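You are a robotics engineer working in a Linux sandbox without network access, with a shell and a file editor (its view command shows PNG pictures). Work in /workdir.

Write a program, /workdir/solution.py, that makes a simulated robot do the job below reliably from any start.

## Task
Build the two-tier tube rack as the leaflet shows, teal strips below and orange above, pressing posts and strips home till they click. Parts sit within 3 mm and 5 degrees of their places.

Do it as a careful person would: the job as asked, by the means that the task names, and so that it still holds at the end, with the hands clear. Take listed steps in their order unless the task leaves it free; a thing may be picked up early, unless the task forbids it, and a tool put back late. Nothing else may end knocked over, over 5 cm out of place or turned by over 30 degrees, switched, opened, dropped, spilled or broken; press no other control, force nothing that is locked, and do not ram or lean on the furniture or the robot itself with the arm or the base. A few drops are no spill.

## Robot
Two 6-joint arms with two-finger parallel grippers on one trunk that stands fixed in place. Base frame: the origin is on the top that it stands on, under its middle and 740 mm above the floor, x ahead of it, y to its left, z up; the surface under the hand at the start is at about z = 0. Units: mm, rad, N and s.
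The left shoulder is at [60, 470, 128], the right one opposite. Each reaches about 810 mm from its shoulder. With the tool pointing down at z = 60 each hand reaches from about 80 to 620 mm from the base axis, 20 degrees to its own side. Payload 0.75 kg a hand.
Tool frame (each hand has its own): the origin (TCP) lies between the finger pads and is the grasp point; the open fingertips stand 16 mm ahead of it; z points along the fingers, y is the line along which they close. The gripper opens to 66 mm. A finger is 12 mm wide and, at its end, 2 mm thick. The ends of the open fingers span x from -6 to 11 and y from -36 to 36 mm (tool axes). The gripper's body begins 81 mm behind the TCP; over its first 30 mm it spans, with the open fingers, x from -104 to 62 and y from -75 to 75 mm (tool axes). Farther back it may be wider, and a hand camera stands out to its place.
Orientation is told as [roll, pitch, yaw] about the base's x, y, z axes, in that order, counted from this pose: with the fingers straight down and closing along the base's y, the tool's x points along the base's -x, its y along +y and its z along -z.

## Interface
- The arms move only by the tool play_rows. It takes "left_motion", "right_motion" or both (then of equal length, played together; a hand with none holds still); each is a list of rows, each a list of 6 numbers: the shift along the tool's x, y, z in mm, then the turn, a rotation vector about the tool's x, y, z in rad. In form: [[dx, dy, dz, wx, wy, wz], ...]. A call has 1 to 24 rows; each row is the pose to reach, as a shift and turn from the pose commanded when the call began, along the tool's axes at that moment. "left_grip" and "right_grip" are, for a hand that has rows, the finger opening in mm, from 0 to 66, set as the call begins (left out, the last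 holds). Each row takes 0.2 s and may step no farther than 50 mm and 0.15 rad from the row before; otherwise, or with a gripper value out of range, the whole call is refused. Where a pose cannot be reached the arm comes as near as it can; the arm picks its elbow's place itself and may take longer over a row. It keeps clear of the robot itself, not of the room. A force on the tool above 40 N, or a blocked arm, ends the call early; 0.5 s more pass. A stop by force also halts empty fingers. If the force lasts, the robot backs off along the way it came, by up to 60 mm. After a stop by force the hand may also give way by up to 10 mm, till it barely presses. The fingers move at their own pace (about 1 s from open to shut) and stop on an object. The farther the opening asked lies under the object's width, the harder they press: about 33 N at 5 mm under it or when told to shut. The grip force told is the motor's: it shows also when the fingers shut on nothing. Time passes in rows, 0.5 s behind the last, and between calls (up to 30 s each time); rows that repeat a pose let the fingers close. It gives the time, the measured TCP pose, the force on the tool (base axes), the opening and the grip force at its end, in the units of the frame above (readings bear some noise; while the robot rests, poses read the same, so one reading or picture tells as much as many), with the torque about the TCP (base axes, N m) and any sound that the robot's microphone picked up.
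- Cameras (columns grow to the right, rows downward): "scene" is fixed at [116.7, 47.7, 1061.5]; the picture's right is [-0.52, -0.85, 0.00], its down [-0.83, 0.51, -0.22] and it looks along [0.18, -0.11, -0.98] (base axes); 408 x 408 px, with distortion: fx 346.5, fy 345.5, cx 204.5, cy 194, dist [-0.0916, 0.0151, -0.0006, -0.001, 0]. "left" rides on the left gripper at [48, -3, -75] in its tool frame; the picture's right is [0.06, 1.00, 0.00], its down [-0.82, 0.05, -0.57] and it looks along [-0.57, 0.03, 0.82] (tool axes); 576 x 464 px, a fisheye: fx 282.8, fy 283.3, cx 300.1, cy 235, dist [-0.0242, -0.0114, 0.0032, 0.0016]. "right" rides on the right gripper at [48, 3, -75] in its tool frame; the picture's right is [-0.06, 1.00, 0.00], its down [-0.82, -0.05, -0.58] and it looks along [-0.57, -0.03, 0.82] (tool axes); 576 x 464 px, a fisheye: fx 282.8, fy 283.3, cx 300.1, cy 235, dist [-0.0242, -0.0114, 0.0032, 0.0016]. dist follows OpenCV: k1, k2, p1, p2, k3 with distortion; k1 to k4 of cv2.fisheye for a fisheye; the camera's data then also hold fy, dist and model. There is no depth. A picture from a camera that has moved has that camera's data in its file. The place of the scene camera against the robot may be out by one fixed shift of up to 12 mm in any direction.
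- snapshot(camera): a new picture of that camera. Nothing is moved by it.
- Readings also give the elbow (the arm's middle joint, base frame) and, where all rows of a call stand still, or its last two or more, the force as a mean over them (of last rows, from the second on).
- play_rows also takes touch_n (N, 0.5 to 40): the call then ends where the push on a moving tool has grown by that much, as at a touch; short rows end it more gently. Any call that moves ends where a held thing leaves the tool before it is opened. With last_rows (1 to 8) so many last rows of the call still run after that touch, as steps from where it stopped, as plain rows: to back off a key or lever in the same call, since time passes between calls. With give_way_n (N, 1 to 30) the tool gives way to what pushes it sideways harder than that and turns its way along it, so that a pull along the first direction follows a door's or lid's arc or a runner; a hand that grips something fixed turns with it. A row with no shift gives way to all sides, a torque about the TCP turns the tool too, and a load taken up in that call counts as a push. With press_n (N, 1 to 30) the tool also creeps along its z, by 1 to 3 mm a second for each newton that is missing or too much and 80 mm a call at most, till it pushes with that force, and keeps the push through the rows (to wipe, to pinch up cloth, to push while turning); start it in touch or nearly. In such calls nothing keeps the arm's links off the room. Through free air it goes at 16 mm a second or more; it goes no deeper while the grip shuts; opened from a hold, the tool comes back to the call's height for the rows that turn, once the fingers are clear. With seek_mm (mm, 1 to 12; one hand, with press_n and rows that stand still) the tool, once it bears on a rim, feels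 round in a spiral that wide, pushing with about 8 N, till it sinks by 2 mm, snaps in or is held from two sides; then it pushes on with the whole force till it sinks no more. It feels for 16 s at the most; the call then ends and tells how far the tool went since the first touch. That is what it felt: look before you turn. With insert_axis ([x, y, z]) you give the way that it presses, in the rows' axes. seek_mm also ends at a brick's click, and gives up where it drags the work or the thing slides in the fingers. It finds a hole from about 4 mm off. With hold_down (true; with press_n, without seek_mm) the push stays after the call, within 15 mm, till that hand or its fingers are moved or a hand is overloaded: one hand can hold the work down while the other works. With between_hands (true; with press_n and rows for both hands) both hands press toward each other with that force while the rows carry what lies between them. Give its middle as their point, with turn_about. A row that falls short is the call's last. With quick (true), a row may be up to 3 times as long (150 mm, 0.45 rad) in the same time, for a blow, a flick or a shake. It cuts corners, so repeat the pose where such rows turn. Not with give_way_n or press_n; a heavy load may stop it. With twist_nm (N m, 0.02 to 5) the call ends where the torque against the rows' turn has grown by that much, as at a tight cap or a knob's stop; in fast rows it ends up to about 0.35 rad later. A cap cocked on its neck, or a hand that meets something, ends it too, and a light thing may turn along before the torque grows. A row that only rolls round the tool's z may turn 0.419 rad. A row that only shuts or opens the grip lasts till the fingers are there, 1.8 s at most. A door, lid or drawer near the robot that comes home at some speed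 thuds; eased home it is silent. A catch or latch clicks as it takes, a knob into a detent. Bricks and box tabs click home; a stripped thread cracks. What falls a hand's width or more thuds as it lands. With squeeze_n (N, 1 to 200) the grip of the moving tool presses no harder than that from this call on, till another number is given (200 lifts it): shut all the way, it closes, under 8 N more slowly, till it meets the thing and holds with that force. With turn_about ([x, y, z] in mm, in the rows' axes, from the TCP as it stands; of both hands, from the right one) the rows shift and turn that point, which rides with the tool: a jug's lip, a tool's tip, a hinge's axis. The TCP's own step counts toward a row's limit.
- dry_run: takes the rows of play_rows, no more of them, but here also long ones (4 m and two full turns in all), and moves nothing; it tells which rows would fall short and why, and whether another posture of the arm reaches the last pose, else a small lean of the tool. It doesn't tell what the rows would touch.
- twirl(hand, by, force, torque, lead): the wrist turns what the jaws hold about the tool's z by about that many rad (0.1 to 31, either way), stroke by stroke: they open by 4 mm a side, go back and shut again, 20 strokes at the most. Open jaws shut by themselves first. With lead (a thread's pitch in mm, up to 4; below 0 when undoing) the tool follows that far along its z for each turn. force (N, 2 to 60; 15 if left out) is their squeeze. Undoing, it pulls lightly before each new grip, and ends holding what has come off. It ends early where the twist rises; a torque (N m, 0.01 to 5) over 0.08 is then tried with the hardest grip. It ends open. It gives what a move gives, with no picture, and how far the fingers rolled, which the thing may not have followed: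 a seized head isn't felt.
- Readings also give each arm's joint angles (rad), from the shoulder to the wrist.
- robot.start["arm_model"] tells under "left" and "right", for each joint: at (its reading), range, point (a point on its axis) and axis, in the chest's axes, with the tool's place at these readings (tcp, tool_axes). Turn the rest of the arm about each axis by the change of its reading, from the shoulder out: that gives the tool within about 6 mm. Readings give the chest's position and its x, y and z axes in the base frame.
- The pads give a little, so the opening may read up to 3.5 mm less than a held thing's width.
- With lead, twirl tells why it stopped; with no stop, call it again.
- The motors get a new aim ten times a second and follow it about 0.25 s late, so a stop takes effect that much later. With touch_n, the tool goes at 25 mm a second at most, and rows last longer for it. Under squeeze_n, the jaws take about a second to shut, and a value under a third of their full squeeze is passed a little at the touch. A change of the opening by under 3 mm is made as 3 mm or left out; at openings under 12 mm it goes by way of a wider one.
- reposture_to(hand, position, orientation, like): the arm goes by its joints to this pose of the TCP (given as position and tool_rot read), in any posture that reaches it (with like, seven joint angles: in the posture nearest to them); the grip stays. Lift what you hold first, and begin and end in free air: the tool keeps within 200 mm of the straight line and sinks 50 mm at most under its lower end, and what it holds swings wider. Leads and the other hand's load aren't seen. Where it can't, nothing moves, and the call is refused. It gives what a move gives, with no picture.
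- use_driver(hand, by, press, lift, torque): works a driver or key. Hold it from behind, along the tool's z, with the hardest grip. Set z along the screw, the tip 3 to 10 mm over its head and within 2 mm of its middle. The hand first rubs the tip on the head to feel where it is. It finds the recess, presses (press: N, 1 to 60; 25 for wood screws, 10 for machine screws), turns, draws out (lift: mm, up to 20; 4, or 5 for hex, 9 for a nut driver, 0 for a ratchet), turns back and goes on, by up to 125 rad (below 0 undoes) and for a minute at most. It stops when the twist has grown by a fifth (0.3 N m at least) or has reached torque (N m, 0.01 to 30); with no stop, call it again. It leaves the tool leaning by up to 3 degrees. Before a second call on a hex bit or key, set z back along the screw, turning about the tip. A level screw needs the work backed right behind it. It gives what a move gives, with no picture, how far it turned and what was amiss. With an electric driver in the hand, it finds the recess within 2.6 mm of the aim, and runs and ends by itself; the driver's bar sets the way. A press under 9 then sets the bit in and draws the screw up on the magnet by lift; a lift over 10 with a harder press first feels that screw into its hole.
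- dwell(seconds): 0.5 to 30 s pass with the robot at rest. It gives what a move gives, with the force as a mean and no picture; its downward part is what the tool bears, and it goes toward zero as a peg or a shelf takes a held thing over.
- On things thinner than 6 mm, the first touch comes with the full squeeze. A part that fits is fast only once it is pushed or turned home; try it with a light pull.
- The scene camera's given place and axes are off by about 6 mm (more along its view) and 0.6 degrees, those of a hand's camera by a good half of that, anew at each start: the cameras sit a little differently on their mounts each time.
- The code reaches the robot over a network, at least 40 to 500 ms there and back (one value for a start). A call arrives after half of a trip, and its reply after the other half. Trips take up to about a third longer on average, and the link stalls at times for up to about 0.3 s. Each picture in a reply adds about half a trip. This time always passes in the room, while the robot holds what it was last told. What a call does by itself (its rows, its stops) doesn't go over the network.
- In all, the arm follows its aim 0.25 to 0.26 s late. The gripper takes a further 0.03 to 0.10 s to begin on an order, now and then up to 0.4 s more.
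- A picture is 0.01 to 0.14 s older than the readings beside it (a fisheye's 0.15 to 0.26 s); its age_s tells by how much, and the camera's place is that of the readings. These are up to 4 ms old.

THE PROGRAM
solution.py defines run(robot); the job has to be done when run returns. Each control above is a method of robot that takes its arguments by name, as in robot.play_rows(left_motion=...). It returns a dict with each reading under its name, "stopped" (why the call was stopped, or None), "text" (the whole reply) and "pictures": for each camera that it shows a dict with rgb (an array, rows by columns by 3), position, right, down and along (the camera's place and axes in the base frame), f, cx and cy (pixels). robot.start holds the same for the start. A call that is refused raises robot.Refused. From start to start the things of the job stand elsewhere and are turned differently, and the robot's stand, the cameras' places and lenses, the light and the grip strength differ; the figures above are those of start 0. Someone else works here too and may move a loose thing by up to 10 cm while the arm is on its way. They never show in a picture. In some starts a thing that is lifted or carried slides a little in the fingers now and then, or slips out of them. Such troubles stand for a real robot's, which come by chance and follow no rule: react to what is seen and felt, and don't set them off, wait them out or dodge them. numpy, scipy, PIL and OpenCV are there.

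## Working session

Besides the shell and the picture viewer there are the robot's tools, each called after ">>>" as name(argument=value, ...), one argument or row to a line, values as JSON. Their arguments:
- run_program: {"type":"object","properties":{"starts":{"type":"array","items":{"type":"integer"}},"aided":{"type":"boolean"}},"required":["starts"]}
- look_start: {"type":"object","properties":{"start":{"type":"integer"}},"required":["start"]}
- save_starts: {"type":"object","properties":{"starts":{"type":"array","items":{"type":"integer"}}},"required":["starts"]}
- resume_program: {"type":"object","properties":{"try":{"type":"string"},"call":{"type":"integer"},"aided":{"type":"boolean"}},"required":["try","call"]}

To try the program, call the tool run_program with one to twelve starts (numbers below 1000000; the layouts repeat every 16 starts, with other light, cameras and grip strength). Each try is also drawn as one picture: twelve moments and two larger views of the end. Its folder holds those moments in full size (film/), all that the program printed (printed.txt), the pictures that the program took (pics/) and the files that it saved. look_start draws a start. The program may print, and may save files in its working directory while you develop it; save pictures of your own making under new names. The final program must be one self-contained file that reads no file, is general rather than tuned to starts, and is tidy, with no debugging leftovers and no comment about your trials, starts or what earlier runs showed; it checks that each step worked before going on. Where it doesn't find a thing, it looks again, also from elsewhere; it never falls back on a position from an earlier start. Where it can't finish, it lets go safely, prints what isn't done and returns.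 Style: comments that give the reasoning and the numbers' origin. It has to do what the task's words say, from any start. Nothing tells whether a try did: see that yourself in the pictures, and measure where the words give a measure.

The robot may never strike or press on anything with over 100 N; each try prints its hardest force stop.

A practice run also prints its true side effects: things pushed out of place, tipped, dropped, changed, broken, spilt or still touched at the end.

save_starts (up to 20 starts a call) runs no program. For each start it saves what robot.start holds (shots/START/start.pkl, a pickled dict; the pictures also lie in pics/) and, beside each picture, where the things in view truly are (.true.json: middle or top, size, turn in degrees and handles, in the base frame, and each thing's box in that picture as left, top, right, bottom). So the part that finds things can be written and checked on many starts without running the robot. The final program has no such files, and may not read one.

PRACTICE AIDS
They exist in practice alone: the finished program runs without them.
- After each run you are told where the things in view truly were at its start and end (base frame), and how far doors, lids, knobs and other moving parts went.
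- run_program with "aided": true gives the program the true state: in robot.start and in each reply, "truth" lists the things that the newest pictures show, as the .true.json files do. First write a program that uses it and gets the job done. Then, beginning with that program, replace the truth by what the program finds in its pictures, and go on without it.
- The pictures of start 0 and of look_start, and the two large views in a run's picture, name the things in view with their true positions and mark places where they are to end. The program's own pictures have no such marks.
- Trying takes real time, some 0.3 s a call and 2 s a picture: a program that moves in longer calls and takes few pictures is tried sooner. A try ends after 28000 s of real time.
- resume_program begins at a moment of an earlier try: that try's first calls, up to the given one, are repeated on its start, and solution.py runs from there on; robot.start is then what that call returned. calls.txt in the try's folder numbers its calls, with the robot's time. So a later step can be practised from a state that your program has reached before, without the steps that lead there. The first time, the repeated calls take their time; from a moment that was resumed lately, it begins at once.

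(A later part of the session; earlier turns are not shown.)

```bash
cd /workdir; cat src/g_world.py
```

```text
# ---------------------------------------------------------------- what stands where

def tier(foot, strip):
    return [("tube", [pose((0, i * POCKET_PITCH, foot + POCKET_FLOOR + TUBE_RADIUS)) for i in range(-2, 3)]),
            (strip, [pose((k * RAIL_X, 0, foot + RAIL_TOP), rot_z(np.pi / 2)) for k in (1, -1)])]


# The leaflet's steps 2 to 7: a kind of part, and its seats in the rack's axes.
STEPS = (tier(PLATE_TOP, "teal strip")
         + [("post", [standing_at(*xy) for xy in grid_of([-RAIL_X, RAIL_X], [-POST_Y, POST_Y])]),
            ("rail", [rail_place(k, UPPER_FOOT) @ inverse(ALONG) for k in (1, -1)])]
         + tier(UPPER_FOOT, "orange strip"))
COUNT = {kind: sum(len(seats) for other, seats in STEPS if other == kind) for kind in PIECES}

# Where each hand looks down at first: x, y (towards its own side) and its heading; together they cover the table.
OVERVIEWS = [(350, -30, -1.0), (370, 80, -1.57), (370, 330, -1.57), (170, 230, 0), (350, 230, 0), (540, 230, 0)]
BY_THE_WALL = [(520, 440, 0), (400, 470, 1.57), (250, 440, 0)]


class Failed(Exception):
    """A step that cannot be done."""


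class World:
    """The arms, the rack with what is built in, and the loose parts; and the ways to look at them."""

    def __init__(self, robot):
        self.calibration = Calibration()
        self.arms = [Arm(robot, side, self.calibration) for side in SIGN]
        self.rng = np.random.default_rng(1)
        self.loose, self.built = [], []
        # Till the table has been seen, all of it is taken to be as high as a standing post.
        self.fixed, self.wood = furniture([])
        self.fixed = np.maximum(self.fixed, 140)
        self.busy = None
        self.lost = None        # a part that has gone missing, where it was last
        for arm in self.arms:
            arm.take_command()

    # ------------------------------------------------------------ room

    def relief(self, without=None, finished=False):
        """All that stands on the table, but for one thing; if `finished`, with the whole rack built."""
        heights, rack = self.fixed.copy(), self.calibration.rack
        # Wood is as high as a cradle's ribs, except for the floor between them under a cradled tube. Any other
        # raised tube lies on something, perhaps unseen, that the fingers must not take along.
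        floor = np.zeros_like(heights)
        for thing in self.loose:
            if self.cradled(thing):
                paint(floor, *apply(thing.place, [(-30, 0, 0), (30, 0, 0)]), 26)
                for x in (-68, 68):
                    paint(heights, *apply(upright(thing.kind, thing.place), [(x, -20, 5), (x, 20, 5)]), 8)
            elif thing.kind == "tube" and thing.place[2, 3] > 12:
                paint(heights, *thing.line() - 4.5 * Z, 12)
        heights = np.maximum(heights, self.wood * np.where(floor > 0, 9, 28)).astype(np.float32)
        for y in np.linspace(-84, 84, 9):
            paint(heights, *apply(rack, [(-102, y, PLATE_TOP), (102, y, PLATE_TOP)]), 20)
        for k in (1, -1):
            paint_thing(heights, "rail", rack @ rail_place(k, PLATE_TOP) @ inverse(ALONG))
        for part in [Thing(kind, seat) for kind, seats in STEPS for seat in seats] if finished else self.built:
            paint_thing(heights, part.kind, rack @ part.place)
        for thing in self.loose:
            if thing is not without:
                paint_thing(heights, thing.kind, thing.place)
        return Relief(heights)

    def cradled(self, thing):
        """Whether it is a tube at a cradle's height (22 mm), level, with wood beside it."""
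        beside = cells_of(apply(upright(thing.kind, thing.place), grid_of([-40, 0, 40], np.arange(-120, 121, 15), [0])))
        return (thing.kind == "tube" and thing.place[2, 3] > 16 and abs(thing.place[2, 0]) < 0.04
                and self.wood[tuple(beside.T)].sum() > 5)

    def carried(self, arm):
        """The points of the hand and of what it holds, in tool axes."""
        points = hand_points(arm.opening)
        if arm.load:
            line = arm.load.line(25) - 6 * arm.true_pose()[2, :3] * (arm.load.kind in RODS)
            points = np.r_[points, line]
        return points

    def resting(self, arm):
        """Beside its own shoulder, out of the other arm's way and above everything."""
        k = SIGN[arm.side]
        return arm.joints(pose((215, 440 * k, 330), rot_z(-0.2 * k) @ DOWN))

    def call_up(self, arm):
        """One arm works at a time; the other rests."""
        if self.busy not in (None, arm):
            self.travel(self.busy, self.resting(self.busy))
        self.busy = arm

    def travel(self, arm, goal, **options):
        return arm.follow(way_to(arm, goal, self.relief(), self.carried(arm)), **options)

    # ------------------------------------------------------------ looking

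    def overview(self, arm, target, heading, distance):
        """A picture from above a spot, leaning and turning no more than the arm's length and the walls require."""
        target = np.r_[target[:2], 0.0]
        sideways = np.cross(unit((target - arm.shoulder) * [1, 1, 0]), Z)
        changes = grid_of(np.arange(-8, 17) * 0.06, np.arange(-3, 4) * 0.25)
        turns = [rot_vec(lean * sideways) @ rot_z(heading + turn) @ rot_y(-0.05) @ DOWN for lean, turn in changes]
        tools = np.array([pose(target - R @ (distance * unit([-0.17, 0, 1]) + arm.mount[:3, 3]), R) for R in turns])
        costs = pose_costs(arm, shifted(tools, -20 * Z), 66, self.relief(), 20) + np.abs(changes) @ [12, 6]
        if costs.min() > 18:
            return []
        self.call_up(arm)
        self.travel(arm, arm.joints(tools[costs.argmin()]), hold=1, grip=None if arm.load else 66)
        return [arm.snapshot()]

    def look(self, arm, points, near=None, distance=220, aim=-4 * Z):
        """A picture that shows the points, taken with the joints close to `near`, so that their errors are alike."""
        self.call_up(arm)
        opening = arm.opening if arm.load else 66
        carried = self.carried(arm) if arm.load else hand_points(opening)
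        q = vantage(arm, points, arm.q if near is None else near, self.relief(), carried, opening, self.rng, distance, aim)
        if q is not None:
            self.travel(arm, q, hold=1, grip=None if arm.load else opening)
        return arm.snapshot()

    def rack_bodies(self, place=None):
        """The rack as it is built so far. Rods mirror the rack around them, so they only count as hiding it."""
        place = self.calibration.rack if place is None else place
        solid, rods = list(BASE), []
        for part in self.built:
            pieces = [(shape, part.place @ T) for shape, T in SLEEVES.get(part.kind, part.pieces)]
            (rods if part.kind in RODS else solid).extend(pieces)
        return [Body(solid, place), Body(rods, place, traced=False)]

    def scenery(self, without=None):
        """The rack and the loose parts, as bodies that only hide a part or lie behind it."""
        return [Body(body.pieces, body.place, traced=False) for body in self.rack_bodies() + self.loose if body is not without]

    def sight_rack(self, shot, others=(), least=50):
        """Measures the camera against the rack, and other bodies with it. False if the rack is not there."""
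        arm, bodies = shot.arm, self.rack_bodies() + list(others)
        if arm.load:
            bodies.append(Body(arm.load.pieces, inverse(arm.mount) @ arm.load.place, carried=True, traced=False))
        shot.locate()
        camera, cov = align(shot, shot.camera, self.calibration.camera_cov(arm, shot.q, True), bodies, shot.mask, 3)
        say("    rack", bodies[0].seen, round(bodies[0].support, 2), round(bodies[0].firmness, 2), step_to(shot.camera, camera)[:3])
        if bodies[0].seen < least or bodies[0].support < 0.45 or bodies[0].firmness < 0.3:
            return False
        self.calibration.learn(arm, shot.q, camera, cov[:6, :6])
        shot.locate()
        return True

    def find_rack(self, shots):
        """Searches whole pictures for the rack. It looks the same when turned by half, so the nearer turn is kept."""
        for shot in shots:
            for place in find_plates(PlanView(shot, 15))[:2]:
                if place[:3, 0] @ self.calibration.rack[:3, 0] < 0:
                    place = place @ pose(rotation=rot_z(np.pi))
                bodies = self.rack_bodies(place)
                bodies[0].cov = spread(12, 12, 0, 0, 0, 0.06)
                align(shot, shot.camera, shot.cov, bodies, shot.mask, 3)
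                if bodies[0].seen > 250 and bodies[0].support > 0.6:
                    self.calibration.set_rack(bodies[0].place, (25, 25, 0.1))
                    return self.sight_rack(shot)
        return False

    def balance_white(self, arm, shots):
        """The plate is white, which shows the camera's colour cast."""
        spots = apply(self.calibration.rack, grid_of(np.linspace(-70, 70, 8), np.linspace(-80, 80, 8), [PLATE_TOP]))
        colours = np.log(8 + np.concatenate(
            [shot.colours(shot.pixels(apply(inverse(shot.camera), spots))[None])[0, shot.shows(spots)] for shot in shots]))
        colours = colours[colours.max(1) < 5.5]      # not burnt out
        if len(colours):
            arm.white = np.median(colours[:, [0, 2]] - colours[:, [1]], axis=0)

    def sweep(self, arm, jitter=0.0):
        k = SIGN[arm.side]
        views = np.array(OVERVIEWS + (BY_THE_WALL if k < 0 else []))
        views += jitter * self.rng.uniform(-1, 1, views.shape) * [40, 40, 0.5]
        return [shot for x, y, heading in views for shot in self.overview(arm, (x, k * y), k * heading, 400)]

    def survey(self):
        """Finds the rack, calibrates both arms on it, and lists the loose parts."""
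        for arm in self.arms:
            self.travel(arm, self.resting(arm))
        shots, found = [], False
        for arm in self.arms:
            mine = self.sweep(arm)
            found = found or self.find_rack(mine)
            if not found:
                mine = self.sweep(arm, 1.0)
                if not self.find_rack(mine):
                    raise Failed("the rack's base is not to be seen")
                found = True
            close = self.look_around(self.calibration.rack[:3, 3], 290, arm)
            for shot in mine[:1] + close + mine[1:]:
                self.calibration.travelled(arm.side, 600)
                self.sight_rack(shot)
            self.calibration.travelled(arm.side, 2000)
            for shot in mine + close:
                shot.locate()
            self.balance_white(arm, mine + close)
            shots += mine
        for shot in shots:
            shot.locate()
        self.fixed, self.wood = furniture([PlanView(shot, 0) for shot in shots])
        beside = GROUND[(self.fixed > 500) & (np.abs(GROUND[..., 0] - 250) < 100)][:, 1]
        self.arms[1].wall = shoulder_of("right")[1] - beside.max(initial=GROUND[0, 0, 1])
        self.gather(shots, list(PIECES))
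        for thing in self.loose:
            thing.fallen = False

    def look_around(self, spot, distance=380, arm=None):
        """Two pictures from above a spot, so turned that what the fingers hide in one shows in the other."""
        arm = arm or min(self.arms, key=lambda arm: np.linalg.norm(arm.shoulder - spot))
        heading = np.arctan2(*(spot - arm.shoulder)[1::-1]) + self.rng.uniform(-0.3, 0.3)
        return [shot for turn in (0.9, -0.9) for shot in self.overview(arm, spot, heading + turn, distance)]

    def relocate_rack(self):
        """The rack is not where it was: looks for it near there, then all over."""
        spot = self.calibration.rack[:3, 3]
        if not (self.find_rack(self.look_around(spot)) or any(self.find_rack(self.sweep(arm, 1.0)) for arm in self.arms)):
            raise Failed("the rack is not to be seen")

    def stock(self, kind):
        return [thing for thing in self.loose if thing.kind == kind]

    def lacking(self, kind):
        return COUNT[kind] - sum(thing.kind == kind for thing in self.loose + self.built)

    def search(self, kind, needed):
        """Looks around where a part went missing; while too few are known, all over the table from new viewpoints."""
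        if self.lost:
            lost, self.lost, known = self.lost, None, len(self.loose)
            self.gather(self.look_around(lost.place[:3, 3]), [lost.kind])
            for thing in self.loose[known:]:
                thing.misses = lost.misses * thing.overlaps(lost, 16)
        for arm in 2 * sorted(self.arms, key=lambda arm: arm is not self.busy):
            if len(self.stock(kind)) < needed:
                self.gather(self.sweep(arm, 1.0), [kind])
        if not self.stock(kind):
            raise Failed(f"no {kind} is to be found")

    def gather(self, shots, kinds):
        """Lists the parts of these kinds that the pictures show; while some are lacking, doubtful ones get a closer look."""
        doubtful = self.list_things(shots, kinds)
        for kind in kinds:
            for thing in [thing for thing in doubtful if thing.kind == kind][:self.lacking(kind) + 2]:
                if self.lacking(kind) and not any(thing.overlaps(other, 16) for other in self.stock(kind)):
                    self.list_things(self.look_around(thing.place[:3, 3], 260), [kind])

    def list_things(self, shots, kinds):
        """Adds the parts that clearly show to the loose ones, as far as any are lacking. Gives the rest, likeliest first."""
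        rack = self.calibration.rack
        bars = [kind for kind in kinds if kind != "post" or len(kinds) == 1]     # a post lies only after a fall
        found = [bar for shot in shots for bar in find_bars(PlanView(shot, 12), bars)]
        found += find_post_tops(shots) if "post" in kinds else []
        known = self.loose + [Thing(part.kind, rack @ part.place) for part in self.built] + [
            Thing("rail", rack @ rail_place(k, PLATE_TOP) @ inverse(ALONG)) for k in (1, -1)]
        clear, doubtful, tried = [], [], []
        for score, kind, place in sorted(found, key=lambda f: -f[0]):
            thing = Thing(kind, place)
            taken = [other for other in known + clear
                     if other.kind == kind or other.kind == "tube" and kind == "post" and not thing.standing]
            if (any(thing.overlaps(other, 16) for other in taken) or score < LEAST_SCORE[kind]
                    or any(thing.overlaps(other, 5) for other in tried if other.kind == kind)
                    or self.fixed[tuple(cells_of(place[:3, 3]))] > 60):
                continue
            tried.append(thing)
            thing = examine(kind, place, shots, tumbled=len(kinds) == 1)
            thing.score = score + thing.support
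            say("  candidate", kind, round(score, 2), round(thing.support, 2), thing.place[:3, 3].round())
            if not any(thing.overlaps(other, 10) for other in taken):
                (clear if thing.support > LEAST_SUPPORT[kind] else doubtful).append(thing)
        for thing in sorted(clear, key=lambda thing: -thing.score):
            if self.lacking(thing.kind):
                self.loose.append(thing)
                if thing.kind in RODS and not thing.standing:
                    thing.trace(shots)
        return sorted(doubtful, key=lambda thing: -thing.score)


def examine(kind, place, shots, tumbled):
    """Fits a part near this place; a rail with its pockets either way round."""
    options = [Thing(kind, place @ pose(rotation=rot_z(turn)), Thing(kind, place).doubt(1.3))
               for turn in ((0, np.pi) if kind == "rail" else (0,))]
    thing = max(options, key=lambda option: option.fit(shots))
    thing.fallen = True
    if tumbled and kind not in RODS and thing.support < LEAST_SUPPORT[kind]:
        # On another side its edges do not fit, but its outline does: that covers at least its narrowest view.
        areas = [max(match_outlines(shot, kind, place), key=lambda match: match[0]) for shot in thing.best_shots(shots)[:2]]
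        if areas:
            thing.place = areas[0][1]
            thing.support = np.mean([area for area, _ in areas]) / LEAST_AREA[kind.split()[-1]] * LEAST_SUPPORT[kind]
            say("    outline", [round(area) for area, _ in areas])
    return thing


LEAST_AREA = {"strip": 1000, "rail": 2200}
LEAST_SCORE = {"tube": 0.4, "post": 0.45, "teal strip": 0.33, "orange strip": 0.33, "rail": 0.33}
LEAST_SUPPORT = {"tube": 0.55, "post": 0.33, "teal strip": 0.35, "orange strip": 0.35, "rail": 0.55}


def say(*words):
    with np.printoptions(precision=1, suppress=True, linewidth=200):
        print(*words)
```

```bash
cd /workdir; cat src/c_shapes.py; cat dev/trace.py
```

```text
# ---------------------------------------------------------------- the kit
# Sizes in mm, measured in close pictures of the parts. The rack's axes: x along the tubes, y along
# the rails, z up from the table under its middle.

PLATE_TOP = 6.0
RAIL_X = 105.0          # the rails' middle lines
RAIL_TOP = 24.5         # above a rail's foot
POCKET_FLOOR = 11.6
POCKET_PITCH = 28.0
POST_Y = 87.0
PIN_Y = 42.0
POST_FOOT = 6.0         # a post's lower end, in its socket and in the wooden block alike
UPPER_FOOT = 118.0      # an upper rail's foot
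TUBE_LENGTH, POST_LENGTH, TUBE_RADIUS = 220.0, 130.0, 6.0


def plate_shape():
    s, a, b, r, z = Shape(WHITE), 122.0, 104.0, 12.7, PLATE_TOP
    s.box((-a, r - b, 0), (a, b - r, z))
    s.box((r - a, -b, 0), (a - r, b, z))
    for k in (1, -1):
        s.line((k * a, r - b, z), (k * a, b - r, z), -k * X, -3 * Z, 30)
        s.line((r - a, k * b, z), (a - r, k * b, z), -k * Y, -3 * Z, 40)
    for i, (u, v) in enumerate([(1, 1), (-1, 1), (-1, -1), (1, -1)]):
        s.arc((u * (a - r), v * (b - r), z), r, (-1, 0), (0, -3), 4, span=(i * np.pi / 2, (i + 1) * np.pi / 2))
    return s


def rail_shape(upper):
    """A rail with its back wall towards +x. An upper one stands on its bosses, whose sockets face down."""
    s, side, wall, end, top, floor = Shape(BLACK), 9.93, 5.93, 75.6, RAIL_TOP, POCKET_FLOOR
    foot, boss_top = (1.5, 24.6) if upper else (0.0, 20.0)
    s.box((-side, -end, foot), (side, end, floor))
    s.box((wall, -end, foot), (side, end, top))
    ys = np.r_[-end, np.add.outer(np.arange(-2, 3) * POCKET_PITCH, [-6.57, 6.57]).ravel(), end]
    for a, b in ys.reshape(-1, 2):
        s.box((-side, a, foot), (side, b, top))
        s.line((-side, a + 1, top), (-side, b - 1, top), X, -Z, 3)
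    for a, b in ys[1:-1].reshape(-1, 2):
        s.line((-side, a + 1, floor), (-side, b - 1, floor), X, -Z, 3)
        s.line((wall, a + 1, top), (wall, b - 1, top), X, -Z, 3, RECESS)
        for y, k in ((a, -1), (b, 1)):
            s.line((1 - side, y, top), (wall - 1, y, top), k * Y, -Z, 3, RECESS)
            s.line((-side, y, floor + 1), (-side, y, top - 1), k * Y, X, 2, RECESS)
    s.line((side, -end, top), (side, end, top), -X, -Z, 26)
    for k in (1, -1):
        s.line((k * side, -end, foot), (k * side, end, foot), Z, -k * X, 26)
        s.line((-side, k * end, top), (side, k * end, top), -k * Y, -Z, 5)
        for x in (side, -side):
            s.line((x, k * end, 3), (x, k * end, top - 2), -k * Y, -np.sign(x) * X, 3)
        s.cylinder(0, k * POST_Y, 10.05, 0, boss_top, 5)
        s.arc((0, k * POST_Y, boss_top), 10.05, (-1, 0), (0, -1), 18)
        s.arc((0, k * POST_Y, 0), 10.05, (0, 1), (-1, 0), 18)
        if not upper:
            s.arc((0, k * POST_Y, boss_top), 7.4, (1, 0), (0, -1), 10, RECESS)
        s.cylinder(0, k * PIN_Y, 2.6, top - 1, 32.0, 2)
    return s


def strip_shape(hue):
    """A strip along y, with the rib that serves as its handle."""
    s = Shape(hue)
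    for a, b, low, top, n in ((9.95, 72.0, 1.5, 8.1, 26), (5.6, 27.8, 7.0, 13.7, 10)):
        s.box((-a, -b, low), (a, b, top))
        for k in (1, -1):
            s.line((k * a, -b, top), (k * a, b, top), -k * X, -Z, n, CREASE)
            s.line((1 - a, k * b, top), (a - 1, k * b, top), -k * Y, -Z, int(a * 0.8), CREASE)
    for k in (1, -1):
        s.line((k * 9.95, -72, 1.5), (k * 9.95, 72, 1.5), 6.6 * Z, -k * X, 13)
        s.line((-9, k * 72, 1.5), (9, k * 72, 1.5), 6.6 * Z, -k * Y, 4)
        s.arc((0, k * PIN_Y, 8.1), 3.0, (1, 0), (0, -1), 10, RECESS)
    return s


def rod_shape(length, top_only=False):
    """A tube or post along z, about its middle."""
    s = Shape(STEEL)
    s.cylinder(0, 0, TUBE_RADIUS, -length / 2, length / 2, 0 if top_only else int(length / 5))
    for k in (1,) if top_only else (1, -1):
        s.arc((0, 0, k * length / 2), TUBE_RADIUS, (0, -k), (-1, 0), 16)
        s.arc((0, 0, k * length / 2), 5.35, (1, 0), (0, -k), 16, RECESS)
    return s


def sleeve_shape(length):
    """A rod in the rack, a little too thick: it also blots out the rack's edges right beside it."""
    s = Shape(STEEL)
    s.cylinder(0, 0, TUBE_RADIUS + 1.5, -length / 2 - 1.5, length / 2 + 1.5)
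    return s


PLATE, LOWER_RAIL, UPPER_RAIL = plate_shape(), rail_shape(False), rail_shape(True)
STRIPS = {hue: strip_shape(hue) for hue in HUE}
TUBE, POST = rod_shape(TUBE_LENGTH), rod_shape(POST_LENGTH)


def rail_place(side, height):
    """A rail on the rack's side +1 or -1, its pockets facing inward."""
    return pose((side * RAIL_X, 0, height), rot_z(0 if side > 0 else np.pi))


def standing_at(x, y):
    """The place of an upright post."""
    return pose((x, y, POST_FOOT + POST_LENGTH / 2), rot_y(-np.pi / 2))


BASE = [(PLATE, pose())] + [(LOWER_RAIL, rail_place(side, PLATE_TOP)) for side in (1, -1)]

# A loose part's own axes: x along it, z up from its underside (a rod's: from its middle line); a rail's
# back wall is on the -y side.
ALONG = pose(rotation=rot_z(-np.pi / 2))
PIECES = {"tube": [(TUBE, pose(rotation=rot_y(np.pi / 2)))], "post": [(POST, pose(rotation=rot_y(np.pi / 2)))],
          "teal strip": [(STRIPS[TEAL], ALONG)], "orange strip": [(STRIPS[ORANGE], ALONG)],
          "rail": [(UPPER_RAIL, ALONG)]}
LENGTH = {"tube": TUBE_LENGTH, "post": POST_LENGTH, "teal strip": 144.0, "orange strip": 144.0, "rail": 194.0}
RODS = ("tube", "post")
SLEEVES = {kind: [(sleeve_shape(LENGTH[kind]), pose(rotation=rot_y(np.pi / 2)))] for kind in RODS}
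# Seen from above, a standing post mirrors the ground around it all the way up; only its top shows well.
STANDING_POST = [(rod_shape(POST_LENGTH, top_only=True), pose(rotation=rot_y(np.pi / 2)))]

# After a fall, a strip or a rail may rest on another side of its cross-section: (half width, height) of its
# corners, and the rolls about its length at which its middle of mass is over a side.
SECTIONS = {"strip": ([(9.95, 0), (9.95, 8.1), (5.6, 13.7)], (0, 90, -90, 128, -128, 180)),
            "rail": ([(9.95, 0), (9.95, RAIL_TOP)], (0, 90, -90))}


def resting_ways(kind, place):
    """The ways in which a part may lie where it would lie upright at this place: (roll, place, cross-section's corners)."""
    if kind in RODS:
        return [(0, place, None)]
    half, rolls = SECTIONS[kind.split()[-1]]
    ways = []
    for roll in np.radians(rolls):
        corners = np.array([(0, k * y, z) for y, z in half for k in (1, -1)]) @ rot_x(roll).T
        shift = -np.array([0, (corners[:, 1].min() + corners[:, 1].max()) / 2, corners[:, 2].min()])
        for turn in (0, np.pi) if kind == "rail" else (0,):     # a rail's pockets may face either way
            ways.append((roll, place @ pose(shift, rot_x(roll) @ rot_z(turn)), corners + shift))
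    return ways


# ---------------------------------------------------------------- the fingers
# Tool axes, with y counted from the fingertip's inner edge; triangulated from pictures at several openings.

TIP = 16.0              # the fingertips stand this far ahead of the TCP
FINGER_OUTLINE = np.array([(8.3, 0, TIP), (8.3, 1.7, TIP), (19.2, 25.8, -38.5), (28, 27, -47), (31, 29, -58),
                           (20, 70, -70), (-45, 60, -85), (-45, 12, -85), (-27.1, 7.1, -54), (-1.6, 0, TIP)])
KNUCKLE_OUTLINE = np.array([(20, 7, -39), (28.5, 7, -48), (28.5, 27, -48), (20, 27, -60), (20, 9, -60)])


def finger_shape(k):
    s, outline = Shape(FINGER), FINGER_OUTLINE * [1, k, 1]
    s.line(outline[0] - 0.5 * X, outline[-1] + 0.5 * X, k * Y, k * Y, 6)
    s.line(outline[-1], 0.15 * outline[-1] + 0.85 * outline[-2], k * Y, k * Y, 24)
    s.line(outline[1], 0.3 * outline[1] + 0.7 * outline[2], -X, -X, 16)
    return s


def fingers(opening):
    return [(finger_shape(k), pose((0, k * opening / 2, 0))) for k in (1, -1)]


def finger_mask(picture, mount, opening):
    """The pixels that the fingers hide, with a margin of 3."""
    mask = np.zeros((picture.height, picture.width), np.uint8)
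    for k in (1, -1):
        for outline in (FINGER_OUTLINE, KNUCKLE_OUTLINE):
            corners = (outline + [0, opening / 2, 0]) * [1, k, 1]
            points = np.linspace(corners, np.roll(corners, -1, 0), 8, endpoint=False, axis=1).reshape(-1, 3)
            cv2.fillPoly(mask, [np.rint(picture.pixels(apply(inverse(mount), points))).astype(np.int32)], 1)
    return cv2.dilate(mask, cv2.getStructuringElement(cv2.MORPH_ELLIPSE, (7, 7)))


# ---- development only: record all calls, keep checkpoints, draw the fits
import pickle as _pickle, os as _os, time as _time
class _Recorder:
    def __init__(s,robot):
        s._r=robot; s._f=open('log.pkl','wb'); s.Refused=robot.Refused; s.start=robot.start; s.n=0; s._save('start',{},robot.start)
    def _save(s,name,kw,r):
        r=dict(r)
        if r.get('pictures'): r['pictures']={k:dict(v,rgb=cv2.imencode('.png',np.asarray(v['rgb']))[1]) for k,v in r['pictures'].items()}
        _pickle.dump((name,kw,r),s._f); s._f.flush()
    def __getattr__(s,name):
        def call(**kw):
            r=getattr(s._r,name)(**kw); s.n+=1; s._save(name,kw,r)
            if r.get('stopped') or 'out of reach' in r.get('text',''): say('  #STOP',r.get('stopped'),[l for l in r['text'].split('\n') if 'reach' in l or 'stop' in l])
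            return r
        return call
_dbg=open('debug.txt','w',buffering=1)
_rec=None
def say(*words):
    with np.printoptions(precision=1, suppress=True, linewidth=250, legacy='1.25'):
        print(_rec.n,*words,file=_dbg)
class _P(_pickle.Pickler):
    def persistent_id(s,o):
        if o is _rec: return 'robot'
        if isinstance(o,type) and globals().get(o.__name__) is o: return o.__name__
class _U(_pickle.Unpickler):
    def persistent_load(s,n): return _rec if n=='robot' else globals()[n]
def _checkpoint(job,number):
    say('checkpoint',number,'cpu',round(_time.process_time()))
    with open(f'state{number}.pkl','wb') as f: _P(f,2).dump((job,_rec.n))
    if number==_LAST: raise StopIteration
Job.checkpoint=_checkpoint
_align=align
def align(picture,camera,camera_cov,bodies,mask=None,searches=2):
    cam,cov=_align(picture,camera,camera_cov,bodies,mask,searches)
    if _rec.n>58 and searches==3:
        im=cv2.resize(np.clip(picture.rgb/255,0,1)**0.75*255,None,fx=1.5,fy=1.5,interpolation=cv2.INTER_CUBIC).clip(0,255).astype('uint8')
        e=visible_edges(picture,cam,bodies,mask)
        if len(e['uv']):
            w,o=edge_peaks(edge_strength(picture,e,5)); t,tr=nearest_peaks(w,o,np.zeros(len(w)),1.0)
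            for u,a,q in zip(e['uv'],e['across'],tr):
                c=(u+0.5)*1.5-0.5; d=a[::-1]*[1,-1]*1.5
                cv2.line(im,tuple(((c-d)*16).astype(int).tolist()),tuple(((c+d)*16).astype(int).tolist()),(0,255,0) if q>0.25 else (255,0,0),1,cv2.LINE_AA,4)
        _k=[0]
        while _os.path.exists(f'fit{_rec.n:04d}_{_k[0]}.jpg'): _k[0]+=1
        cv2.imwrite(f'fit{_rec.n:04d}_{_k[0]}.jpg',im[...,::-1],[cv2.IMWRITE_JPEG_QUALITY,88])
    return cam,cov
_run=run
def run(robot):
    global _rec
    cv2.setNumThreads(1)
    _rec=_Recorder(robot)
    try:
        if _RESUME and not robot.start.get('clock')==0:
            job,_rec.n=_U(open(f'/workdir/runs/{_RESUME[0]}/state{_RESUME[1]}.pkl','rb')).load()
            job.build(); job.withdraw()
        else: _run(_rec)
    except StopIteration: pass
    except Failed as e: say('FAILED',e)
    except Exception:
        import traceback; say('CRASH',traceback.format_exc()); raise
    import resource; say('end cpu',round(_time.process_time()),'MB',resource.getrusage(resource.RUSAGE_SELF).ru_maxrss//1000)
```

```bash
cd /workdir; cat src/e_find.py
```

```text
# ---------------------------------------------------------------- finding things on the table

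CELL = 2.0      # mm a pixel in a plan view
GROUND = np.stack(np.meshgrid(np.arange(-60, 760, CELL), np.arange(-780, 560, CELL), indexing="ij"), -1)


class Shot(Picture):
    """A hand camera's picture with its fingers masked; the arm's calibration gives `camera` and `cov`."""

    def __init__(self, data, arm):
        super().__init__(data)
        self.arm, self.q = arm, arm.q
        self.mask = finger_mask(self, arm.mount, arm.opening)
        self.locate()

    def locate(self):
        self.camera = self.arm.true_pose(self.q) @ self.arm.mount
        self.cov = self.arm.calibration.camera_cov(self.arm, self.q, False)

    def laid_out(self, points):
        """What it shows at a grid of points: log brightness, log red/green, log blue/green, and 1 where that holds."""
        uv, white = self.pixels(apply(inverse(self.camera), points)), self.arm.white
        r, g, b = np.moveaxis(np.log(self.colours(uv, self.rgb.astype(np.float32)) + 8), -1, 0)
        r += 0.2 * ramp(r - np.log(263), -0.06, -0.01) * ramp(r - b, 0.3, 0.6)       # a burnt-out red is redder than it reads
        valid = self.inside(uv) & (self.colours(uv, self.mask) == 0)
        return np.dstack([(r + g + b) / 3, r - g - white[0], b - g - white[1], valid]).astype(np.float32)

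    def shows(self, points):
        uv = self.pixels(apply(inverse(self.camera), points))
        return self.inside(uv, 8) & (self.colours(uv[None], self.mask)[0] == 0)

    def range_of(self, place):
        return np.linalg.norm(place[:3, 3] - self.camera[:3, 3])


class PlanView:
    """A picture laid out on a level plane."""

    def __init__(self, shot, height):
        self.height = height
        image = shot.laid_out(np.dstack([GROUND, np.full(GROUND.shape[:2], float(height))]))
        # Beyond 55 degrees from the vertical, things hide each other and a pixel covers several mm.
        image[..., 3] *= np.linalg.norm(GROUND - shot.camera[:2, 3], axis=-1) < 1.43 * (shot.camera[2, 3] - height)
        left, top, columns, rows = cv2.boundingRect(image[..., 3].astype(np.uint8))
        self.crop = np.s_[top:top + max(rows, 1), left:left + max(columns, 1)]
        self.image, self.corner = image[self.crop].copy(), GROUND[top, left]

    def turned(self, angle):
        """The view resampled with its rows running along `angle`, and the map from (row, column) to base x, y."""
        axes = np.array([[-np.sin(angle), np.cos(angle)], [np.cos(angle), np.sin(angle)]]).T
        size = np.ceil(np.abs(axes.T) @ self.image.shape[:2]).astype(int) + 2
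        shift = np.array(self.image.shape[:2]) / 2 - axes @ size / 2
        warp = np.column_stack([axes, shift])[::-1][:, [1, 0, 2]]
        image = cv2.warpAffine(self.image, warp, tuple(size[::-1].tolist()),
                               flags=cv2.INTER_LINEAR | cv2.WARP_INVERSE_MAP)
        return image, np.column_stack([CELL * axes, self.corner + CELL * shift])


def box_mean(image, along, across):
    return cv2.blur(image, (int(along / CELL) | 1, int(across / CELL) | 1), borderType=cv2.BORDER_CONSTANT)


def both_sides(image, distance, axis=0):
    return np.roll(image, int(distance / CELL), axis), np.roll(image, -int(distance / CELL), axis)


def ramp(x, low, high):
    return np.clip((x - low) / (high - low), 0, 1)


def best_peaks(score, to_base, angle, least):
    rows, columns = np.nonzero((score > least) & (score == cv2.dilate(score, np.ones((9, 31), np.uint8))))
    return [(score[r, c], to_base @ [r, c, 1], angle) for r, c in zip(rows, columns)]


def find_plates(view):
    """Places where a bright plate lies between two dark rails, the likeliest first."""
    found = []
    for angle in np.arange(0, np.pi, np.pi / 36):
        image, to_base = view.turned(angle)
        valid = (image[..., 3] > 0.99).astype(np.float32)

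        def level(along, across):
            seen = box_mean(valid, along, across)
            return np.where(seen > 0.3, box_mean(image[..., 0] * valid, along, across) / (seen + 1e-6), np.nan)

        rails = np.fmax(*both_sides(level(16, 170), RAIL_X, 1))
        rims = np.fmin(*both_sides(level(150, 24), 86))
        beyond = np.fmax(*both_sides(level(150, 20), 122))
        middle = level(150, 150)
        score = np.minimum(middle, rims) - rails + 1.5 * np.minimum(rims - beyond, 0.5)
        found += best_peaks(np.nan_to_num(score).astype(np.float32), to_base, angle, 0.5)
    return [pose((*xy, 0), rot_z(angle)) for _, xy, angle in sorted(found, key=lambda f: -f[0])]


def coloured(image, kind):
    """How much each pixel has the colour of a strip or of a rail, from 0 to 1."""
    light, red, blue = np.moveaxis(image[..., :3], -1, 0)
    if kind == "rail":
        return ramp(np.percentile(light, 60) - light, 0.2, 0.5) * ramp(red + blue, -0.12, -0.02)
    return ramp(red + 0.3 * blue, 0.2, 0.32) if kind == "orange strip" else ramp(-red, 0.35, 0.55)


def bar_evidence(image, kind):
    """How much each pixel looks like the middle line of such a part lying along the rows, from 0 to 1.

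    Against the white plate, the table has red/green -0.06 and blue/green -0.07, wood 0.25 and -0.5,
    steel 0 and 0.04, orange 0.55 and -0.3 to -0.7; teal has red/green -0.6; a rail is half as bright as the table.
    """
    core = box_mean(image, 10, 6)
    light, red, blue = core[..., 0], core[..., 1], core[..., 2]
    if kind in RODS:
        # Against each side, steel is bluer, or less green, or not as coloured, or grey and of another brightness.
        sides = [np.max([ramp(bluer, 0.02, 0.07), ramp(bluer + redder, 0.03, 0.08) * ramp(bluer, -0.03, 0),
                         ramp(np.abs(redder), 0.12, 0.25), ramp(np.abs(lighter), 0.15, 0.35) * ramp(blue, -0.03, 0.01)], axis=0)
                 for lighter, redder, bluer, _ in (np.moveaxis(core - side, -1, 0) for side in both_sides(core, 12))]
        around = np.minimum(*both_sides(light, 22))
        return (np.minimum(*sides) * ramp(blue, -0.18, -0.08) * ramp(np.abs(red), 0.25, 0.12)
                * ramp(light - around, -0.6, -0.35))
    if kind == "rail":
        wide = box_mean(image[..., 0], 14, 18)
        return ramp(np.minimum(*both_sides(light, 22)) - wide, 0.15, 0.5) * ramp(np.abs(red), 0.25, 0.12)
    return box_mean(coloured(image, kind), 2, 18) - np.minimum(*both_sides(box_mean(coloured(image, kind), 2, 6), 20))


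def bar_scores(image, kind):
    """For a part with its middle at each pixel: the share of its length that shows, and the share that is in view."""
    valid = (box_mean(image[..., 3], 10, 26) > 0.99).astype(np.float32)
    evidence, length = bar_evidence(image, kind) * valid, LENGTH[kind]
    overrun = np.maximum(*both_sides(box_mean(evidence, 24, 2), length / 2 + 16, 1))
    return (box_mean(1.3 * evidence - 0.3 * valid, length, 6) - 0.2 * overrun).astype(np.float32), box_mean(valid, length, 6)


def find_bars(view, kinds):
    """Parts lying flat: (score, kind, place)."""
    found = []
    for angle in np.arange(0, np.pi, np.pi / 60):
        image, to_base = view.turned(angle)
        for kind in kinds:
            for value, xy, _ in best_peaks(bar_scores(image, kind)[0], to_base, angle, 0.33):
                found.append((value, kind, pose((*xy, view.height if kind in RODS else 0), rot_z(angle))))
    return found


def trace_bar(shot, kind, place, along, across):
    """The best place for a lying part within so many mm of this one, and the share of it that shows there."""
    x, y = np.meshgrid(np.arange(-220, 220.1, CELL), np.arange(-60, 60.1, CELL))
    score, in_view = bar_scores(shot.laid_out(apply(place, np.dstack([x, y, 0 * x + 8 * (kind not in RODS)]))), kind)
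    near = (np.abs(x) <= along) & (np.abs(y) <= across)
    best = np.unravel_index(np.where(near, score - 2e-4 * np.hypot(x, y), -1).argmax(), x.shape)
    return place @ pose((x[best], y[best], 0)), score[best] / max(in_view[best], 0.2)


def match_outlines(shot, kind, place):
    """For each way in which a strip or rail may rest near this place: the area (mm2) by which its outline covers more of
    its colour than of the ground, and the place where it does so."""
    x, y = np.meshgrid(np.arange(-125, 126.0), np.arange(-50, 51.0))
    ground = np.dstack([x, y, 0 * x])
    turns = [place @ pose(rotation=rot_z(angle)) for angle in np.radians(np.arange(-4, 4.1, 1))]
    images = [shot.laid_out(apply(turn, ground)) for turn in turns]
    images = [(2 * coloured(image, kind) - 1) * (image[..., 3] > 0.99) for image in images]
    found = []
    for _, way, _ in resting_ways(kind, place):
        shape, local = PIECES[kind][0]
        eye, points = (apply(inverse(way @ local), p) for p in (shot.camera[:3, 3], apply(place, ground[12:-12, 12:-12])))
        outline = np.isfinite(shape.hits(eye, (points - eye).reshape(-1, 3), 0)).reshape(points.shape[:2])
        areas = np.array([cv2.matchTemplate(image.astype(np.float32), outline.astype(np.float32), cv2.TM_CCORR) for image in images])
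        turn, row, column = np.unravel_index(areas.argmax(), areas.shape)
        found.append((areas.max(), turns[turn] @ pose((column - 12, row - 12, 0))))
    return found


def trace_rod(shot, place, length, along, across):
    """Looks for a lying rod within so many mm of a place. Gives the share of it that shows, and measurements:
    (a point of it, a direction, how far the point has to move that way, the doubt of that), in the place's axes."""
    eye = apply(inverse(place), shot.camera[:3, 3])
    up = unit(eye * [0, 1, 1])
    side, half = np.cross(up, X), length / 2

    # Its middle is the straight line with the most evidence; lines are told by their offsets at the two ends.
    x, y = np.meshgrid(np.arange(10 - half, half - 9, CELL), np.arange(-50, 50.1, CELL))
    image = shot.laid_out(apply(place, x[..., None] * X + y[..., None] * side))
    valid = (box_mean(image[..., 3], 2, 26) > 0.99).astype(np.float32)
    evidence = cv2.GaussianBlur(bar_evidence(image, "tube") * valid, (1, 7), 1, sigmaY=1.0)
    lines = grid_of(*[np.arange(-across, across + 0.1, 0.5)] * 2)
    rows = (lines @ [0.5 - x[0] / length, 0.5 + x[0] / length] + 50) / CELL
    at = np.dstack([np.broadcast_to(np.arange(x.shape[1]), rows.shape), rows])
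    best = (shot.colours(at, evidence).mean(1) - 1e-4 * (lines ** 2).sum(1)).argmax()
    found, measured = shot.colours(at[best], evidence), []
    for k, offset in zip((-1, 1), lines[best]):
        mine = found * (k * x[0] > 0)
        if mine.sum() > 6:
            middle = mine @ x[0] / mine.sum()
            measured.append((middle * X, side, np.interp(middle, [-half, half], lines[best]), 1.2))

        # Along a rod only the grain changes, so its end is the first change on the way out that is well above that.
        s, t = np.meshgrid(np.arange(half - along - 20, half + along + 3, 0.5), np.linspace(-4.2, 4.2, 9))
        skin = k * s[..., None] * X + (t + offset)[..., None] * side + np.sqrt(TUBE_RADIUS ** 2 - t * t)[..., None] * up
        image = cv2.GaussianBlur(shot.laid_out(apply(place, skin)), (0, 1), 2.5)
        change = np.sqrt(((np.gradient(image, axis=1) * [1, 0, 4, 0]) ** 2).sum(2).mean(0))
        peaks = np.r_[False, (change[1:-1] > change[:-2]) & (change[1:-1] >= change[2:]), False] & (s[0] > half - along)
        strength = peaks * ramp(change / max(np.median(change[:60]), 0.002), 2.5, 6)
        lead = strength - np.r_[0, np.maximum.accumulate(strength)[:-1]]
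        end = lead.argmax()
        if lead[end] > 0.2 and image[:, end, 3].min() > 0.99:
            slant = (eye[0] - k * half) / (eye @ up - TUBE_RADIUS)
            measured.append((k * half * X, X - slant * up, k * (s[0, end] - half), 0.7))
    return found.sum() / max(shot.colours(at[best], valid).sum(), 20), measured


def fit_rod(shot, place, cov, length, along, across):
    """Joins a rod's measurements with what was known: its place, covariance, the share that shows, and the ends seen."""
    step = np.zeros(6)
    for _ in range(2):
        share, measured = trace_rod(shot, nudged(place, step), length, along, across)
        moves = np.array([np.r_[way, np.cross(point, way)] / doubt for point, way, _, doubt in measured]).reshape(-1, 6)
        misses = np.array([by / doubt for _, _, by, doubt in measured]) + moves @ step
        likely = misses ** 2 < 4 ** 2 * (np.diag(moves @ cov @ moves.T) + 1)
        moves, misses = moves[likely], misses[likely]
        gain = cov @ moves.T @ np.linalg.inv(moves @ cov @ moves.T + np.eye(len(moves)))
        step = gain @ misses
    say("      rod", len(measured), likely.sum(), np.array([m[2] for m in measured]))
    return nudged(place, step), cov - gain @ moves @ cov, share, np.count_nonzero(moves[:, 0])


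def pocket_filled(shot, seat, k):
    """Whether a tube's end lies in its pocket; None if that is hidden.

    In its pocket it is about twice as bright as the rail, and lower than the rail's top, which stays dark all round.
    Anywhere else it covers some of the back wall or of a rib, or leaves the pocket dark.
    """
    top = RAIL_TOP - POCKET_FLOOR - TUBE_RADIUS
    wall, ribs, tube = [shot.laid_out(apply(seat, (grid_of(x, y, [z]) * [k, 1, 1]).reshape(len(y), -1, 3))) for x, y, z in (
        (np.arange(111, 115.1, 0.5), [-3, 0, 3], top), ([99, 103, 107], [-12, -9.5, 9.5, 12], top),
        ([100, 103, 106], np.linspace(-3, 3, 5), 5.5))]
    if min(image[..., 3].min() for image in (wall, ribs, tube)) < 0.99:
        return None
    rail = np.median(ribs[..., 0])
    covered = max(wall[..., 0].min(1).max(), np.median(ribs[..., 0], 1).max())
    return bool(covered - rail < 0.55 and tube[..., 0].mean() - rail > -0.1)


BLOCK_PITCH = 46.0      # between the holes of the wooden block that holds the posts


def find_post_tops(shots):
    """Standing posts: a dark hole at a post's height that several pictures agree on, the more so in a row of four."""
    votes, views = np.zeros(GROUND.shape[:2]), np.zeros(GROUND.shape[:2])
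    for shot in shots:
        view = PlanView(shot, POST_FOOT + POST_LENGTH)
        light, size = view.image[..., 0], cv2.getStructuringElement(cv2.MORPH_ELLIPSE, (9, 9))
        hole = cv2.morphologyEx(cv2.GaussianBlur(light, (0, 0), 1.0), cv2.MORPH_BLACKHAT, size)
        valid = cv2.erode(view.image[..., 3], size, borderValue=0)
        votes[view.crop] += valid * cv2.GaussianBlur(cv2.dilate(ramp(hole, 0.15, 0.7), np.ones((3, 3))), (0, 0), 0.7)
        views[view.crop] += valid
    score = (votes / (views + 1.2)).astype(np.float32)
    peaks = (score > 0.25) & (score == cv2.dilate(score, np.ones((13, 13), np.uint8)))
    angles = np.radians(np.arange(180.0))
    steps = BLOCK_PITCH * np.arange(-3, 4)[:, None, None] * np.column_stack([np.cos(angles), np.sin(angles)])
    near, found = cv2.dilate(score, np.ones((3, 3))), []
    for value, xy in zip(score[peaks], GROUND[peaks]):
        row = near[tuple(cells_of(xy + steps).T)]
        mates = max(row[:, first:first + 4].sum(1).max() for first in range(4)) - row[0, 3]
        found.append((value + mates / 3, "post", standing_at(*xy)))
    return found


class Thing(Body):
    """A loose part, one in the rack (placed in the rack's axes), or a held one (in the tool's)."""

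    def __init__(self, kind, place, cov=None, held=False):
        super().__init__(PIECES[kind], place, cov)
        self.kind, self.length = kind, LENGTH[kind]
        self.misses = 0.0       # for each grasp, a cost for the times that it has failed
        self.source = None      # where a held part was taken from
        self.fallen = False     # whether it may have tumbled
        self.ends = 0           # how often an end of a lying rod has shown where it should
        if kind == "post" and self.standing and not held:
            self.pieces, self.place = STANDING_POST, standing_at(*place[:2, 3])

    @property
    def standing(self):
        return abs(self.place[2, 0]) > 0.8

    def line(self, count=2):
        return apply(self.place, np.outer(np.linspace(-0.5, 0.5, count), X * self.length))

    def doubt(self, scale=1.0):
        """How far off a place from a plan view may be: strips and rails lie flat, rods may lie on other things."""
        if self.standing:       # in the block; its ring tells little about its height
            return spread(0.5, 3 * scale, 3 * scale, 0, 0.01, 0.01)
        if self.kind in RODS:
            return spread(8 * scale, 4 * scale, 5 * scale, 0, 0.035 * scale, 0.03 * scale)
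        return spread(5 * scale, 4 * scale, 1, 0.01, 0.01, 0.04 * scale)

    def overlaps(self, other, gap):
        """Whether a good part of this thing lies within `gap` of the other's middle line."""
        points = apply(inverse(other.place), self.line(9))
        off = np.hypot(np.maximum(np.abs(points[:, 0]) - other.length / 2, 0),
                       np.hypot(points[:, 1], points[:, 2] * other.standing))
        if self.standing:
            off = np.linalg.norm((self.line(9) - other.place[:3, 3])[:, :2], axis=1)
        return (off < gap).mean() > 0.4

    def best_shots(self, shots):
        """Up to four pictures that show the most of it from the closest."""
        shares = [shot.shows(self.line(7)).mean() / shot.range_of(self.place) for shot in shots]
        return [shots[i] for i in np.argsort(shares)[::-1][:4] if shares[i] > 0.5 * max(shares)]

    def fit(self, shots):
        """Refines the pose picture by picture; gives the share of its edges that were found."""
        seen = found = 0
        for shot in self.best_shots(shots):
            self.cov = align(shot, shot.camera, shot.cov, [self], shot.mask)[1][6:12, 6:12]
            seen, found = seen + self.seen, found + self.seen * self.support
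        self.seen, self.support = seen, found / max(seen, 1)
        return self.support

    def trace(self, shots):
        """A lying rod's flanks mirror the table, so its ends tell its height better than its edges do."""
        self.cov = self.doubt(1.5)
        for shot in self.best_shots(shots):
            cov = self.cov + spread(1.5, 1.5, 1, 0, 0.005, 0.005)
            self.place, self.cov = fit_rod(shot, self.place, cov, self.length, 25, 10)[:2]
```

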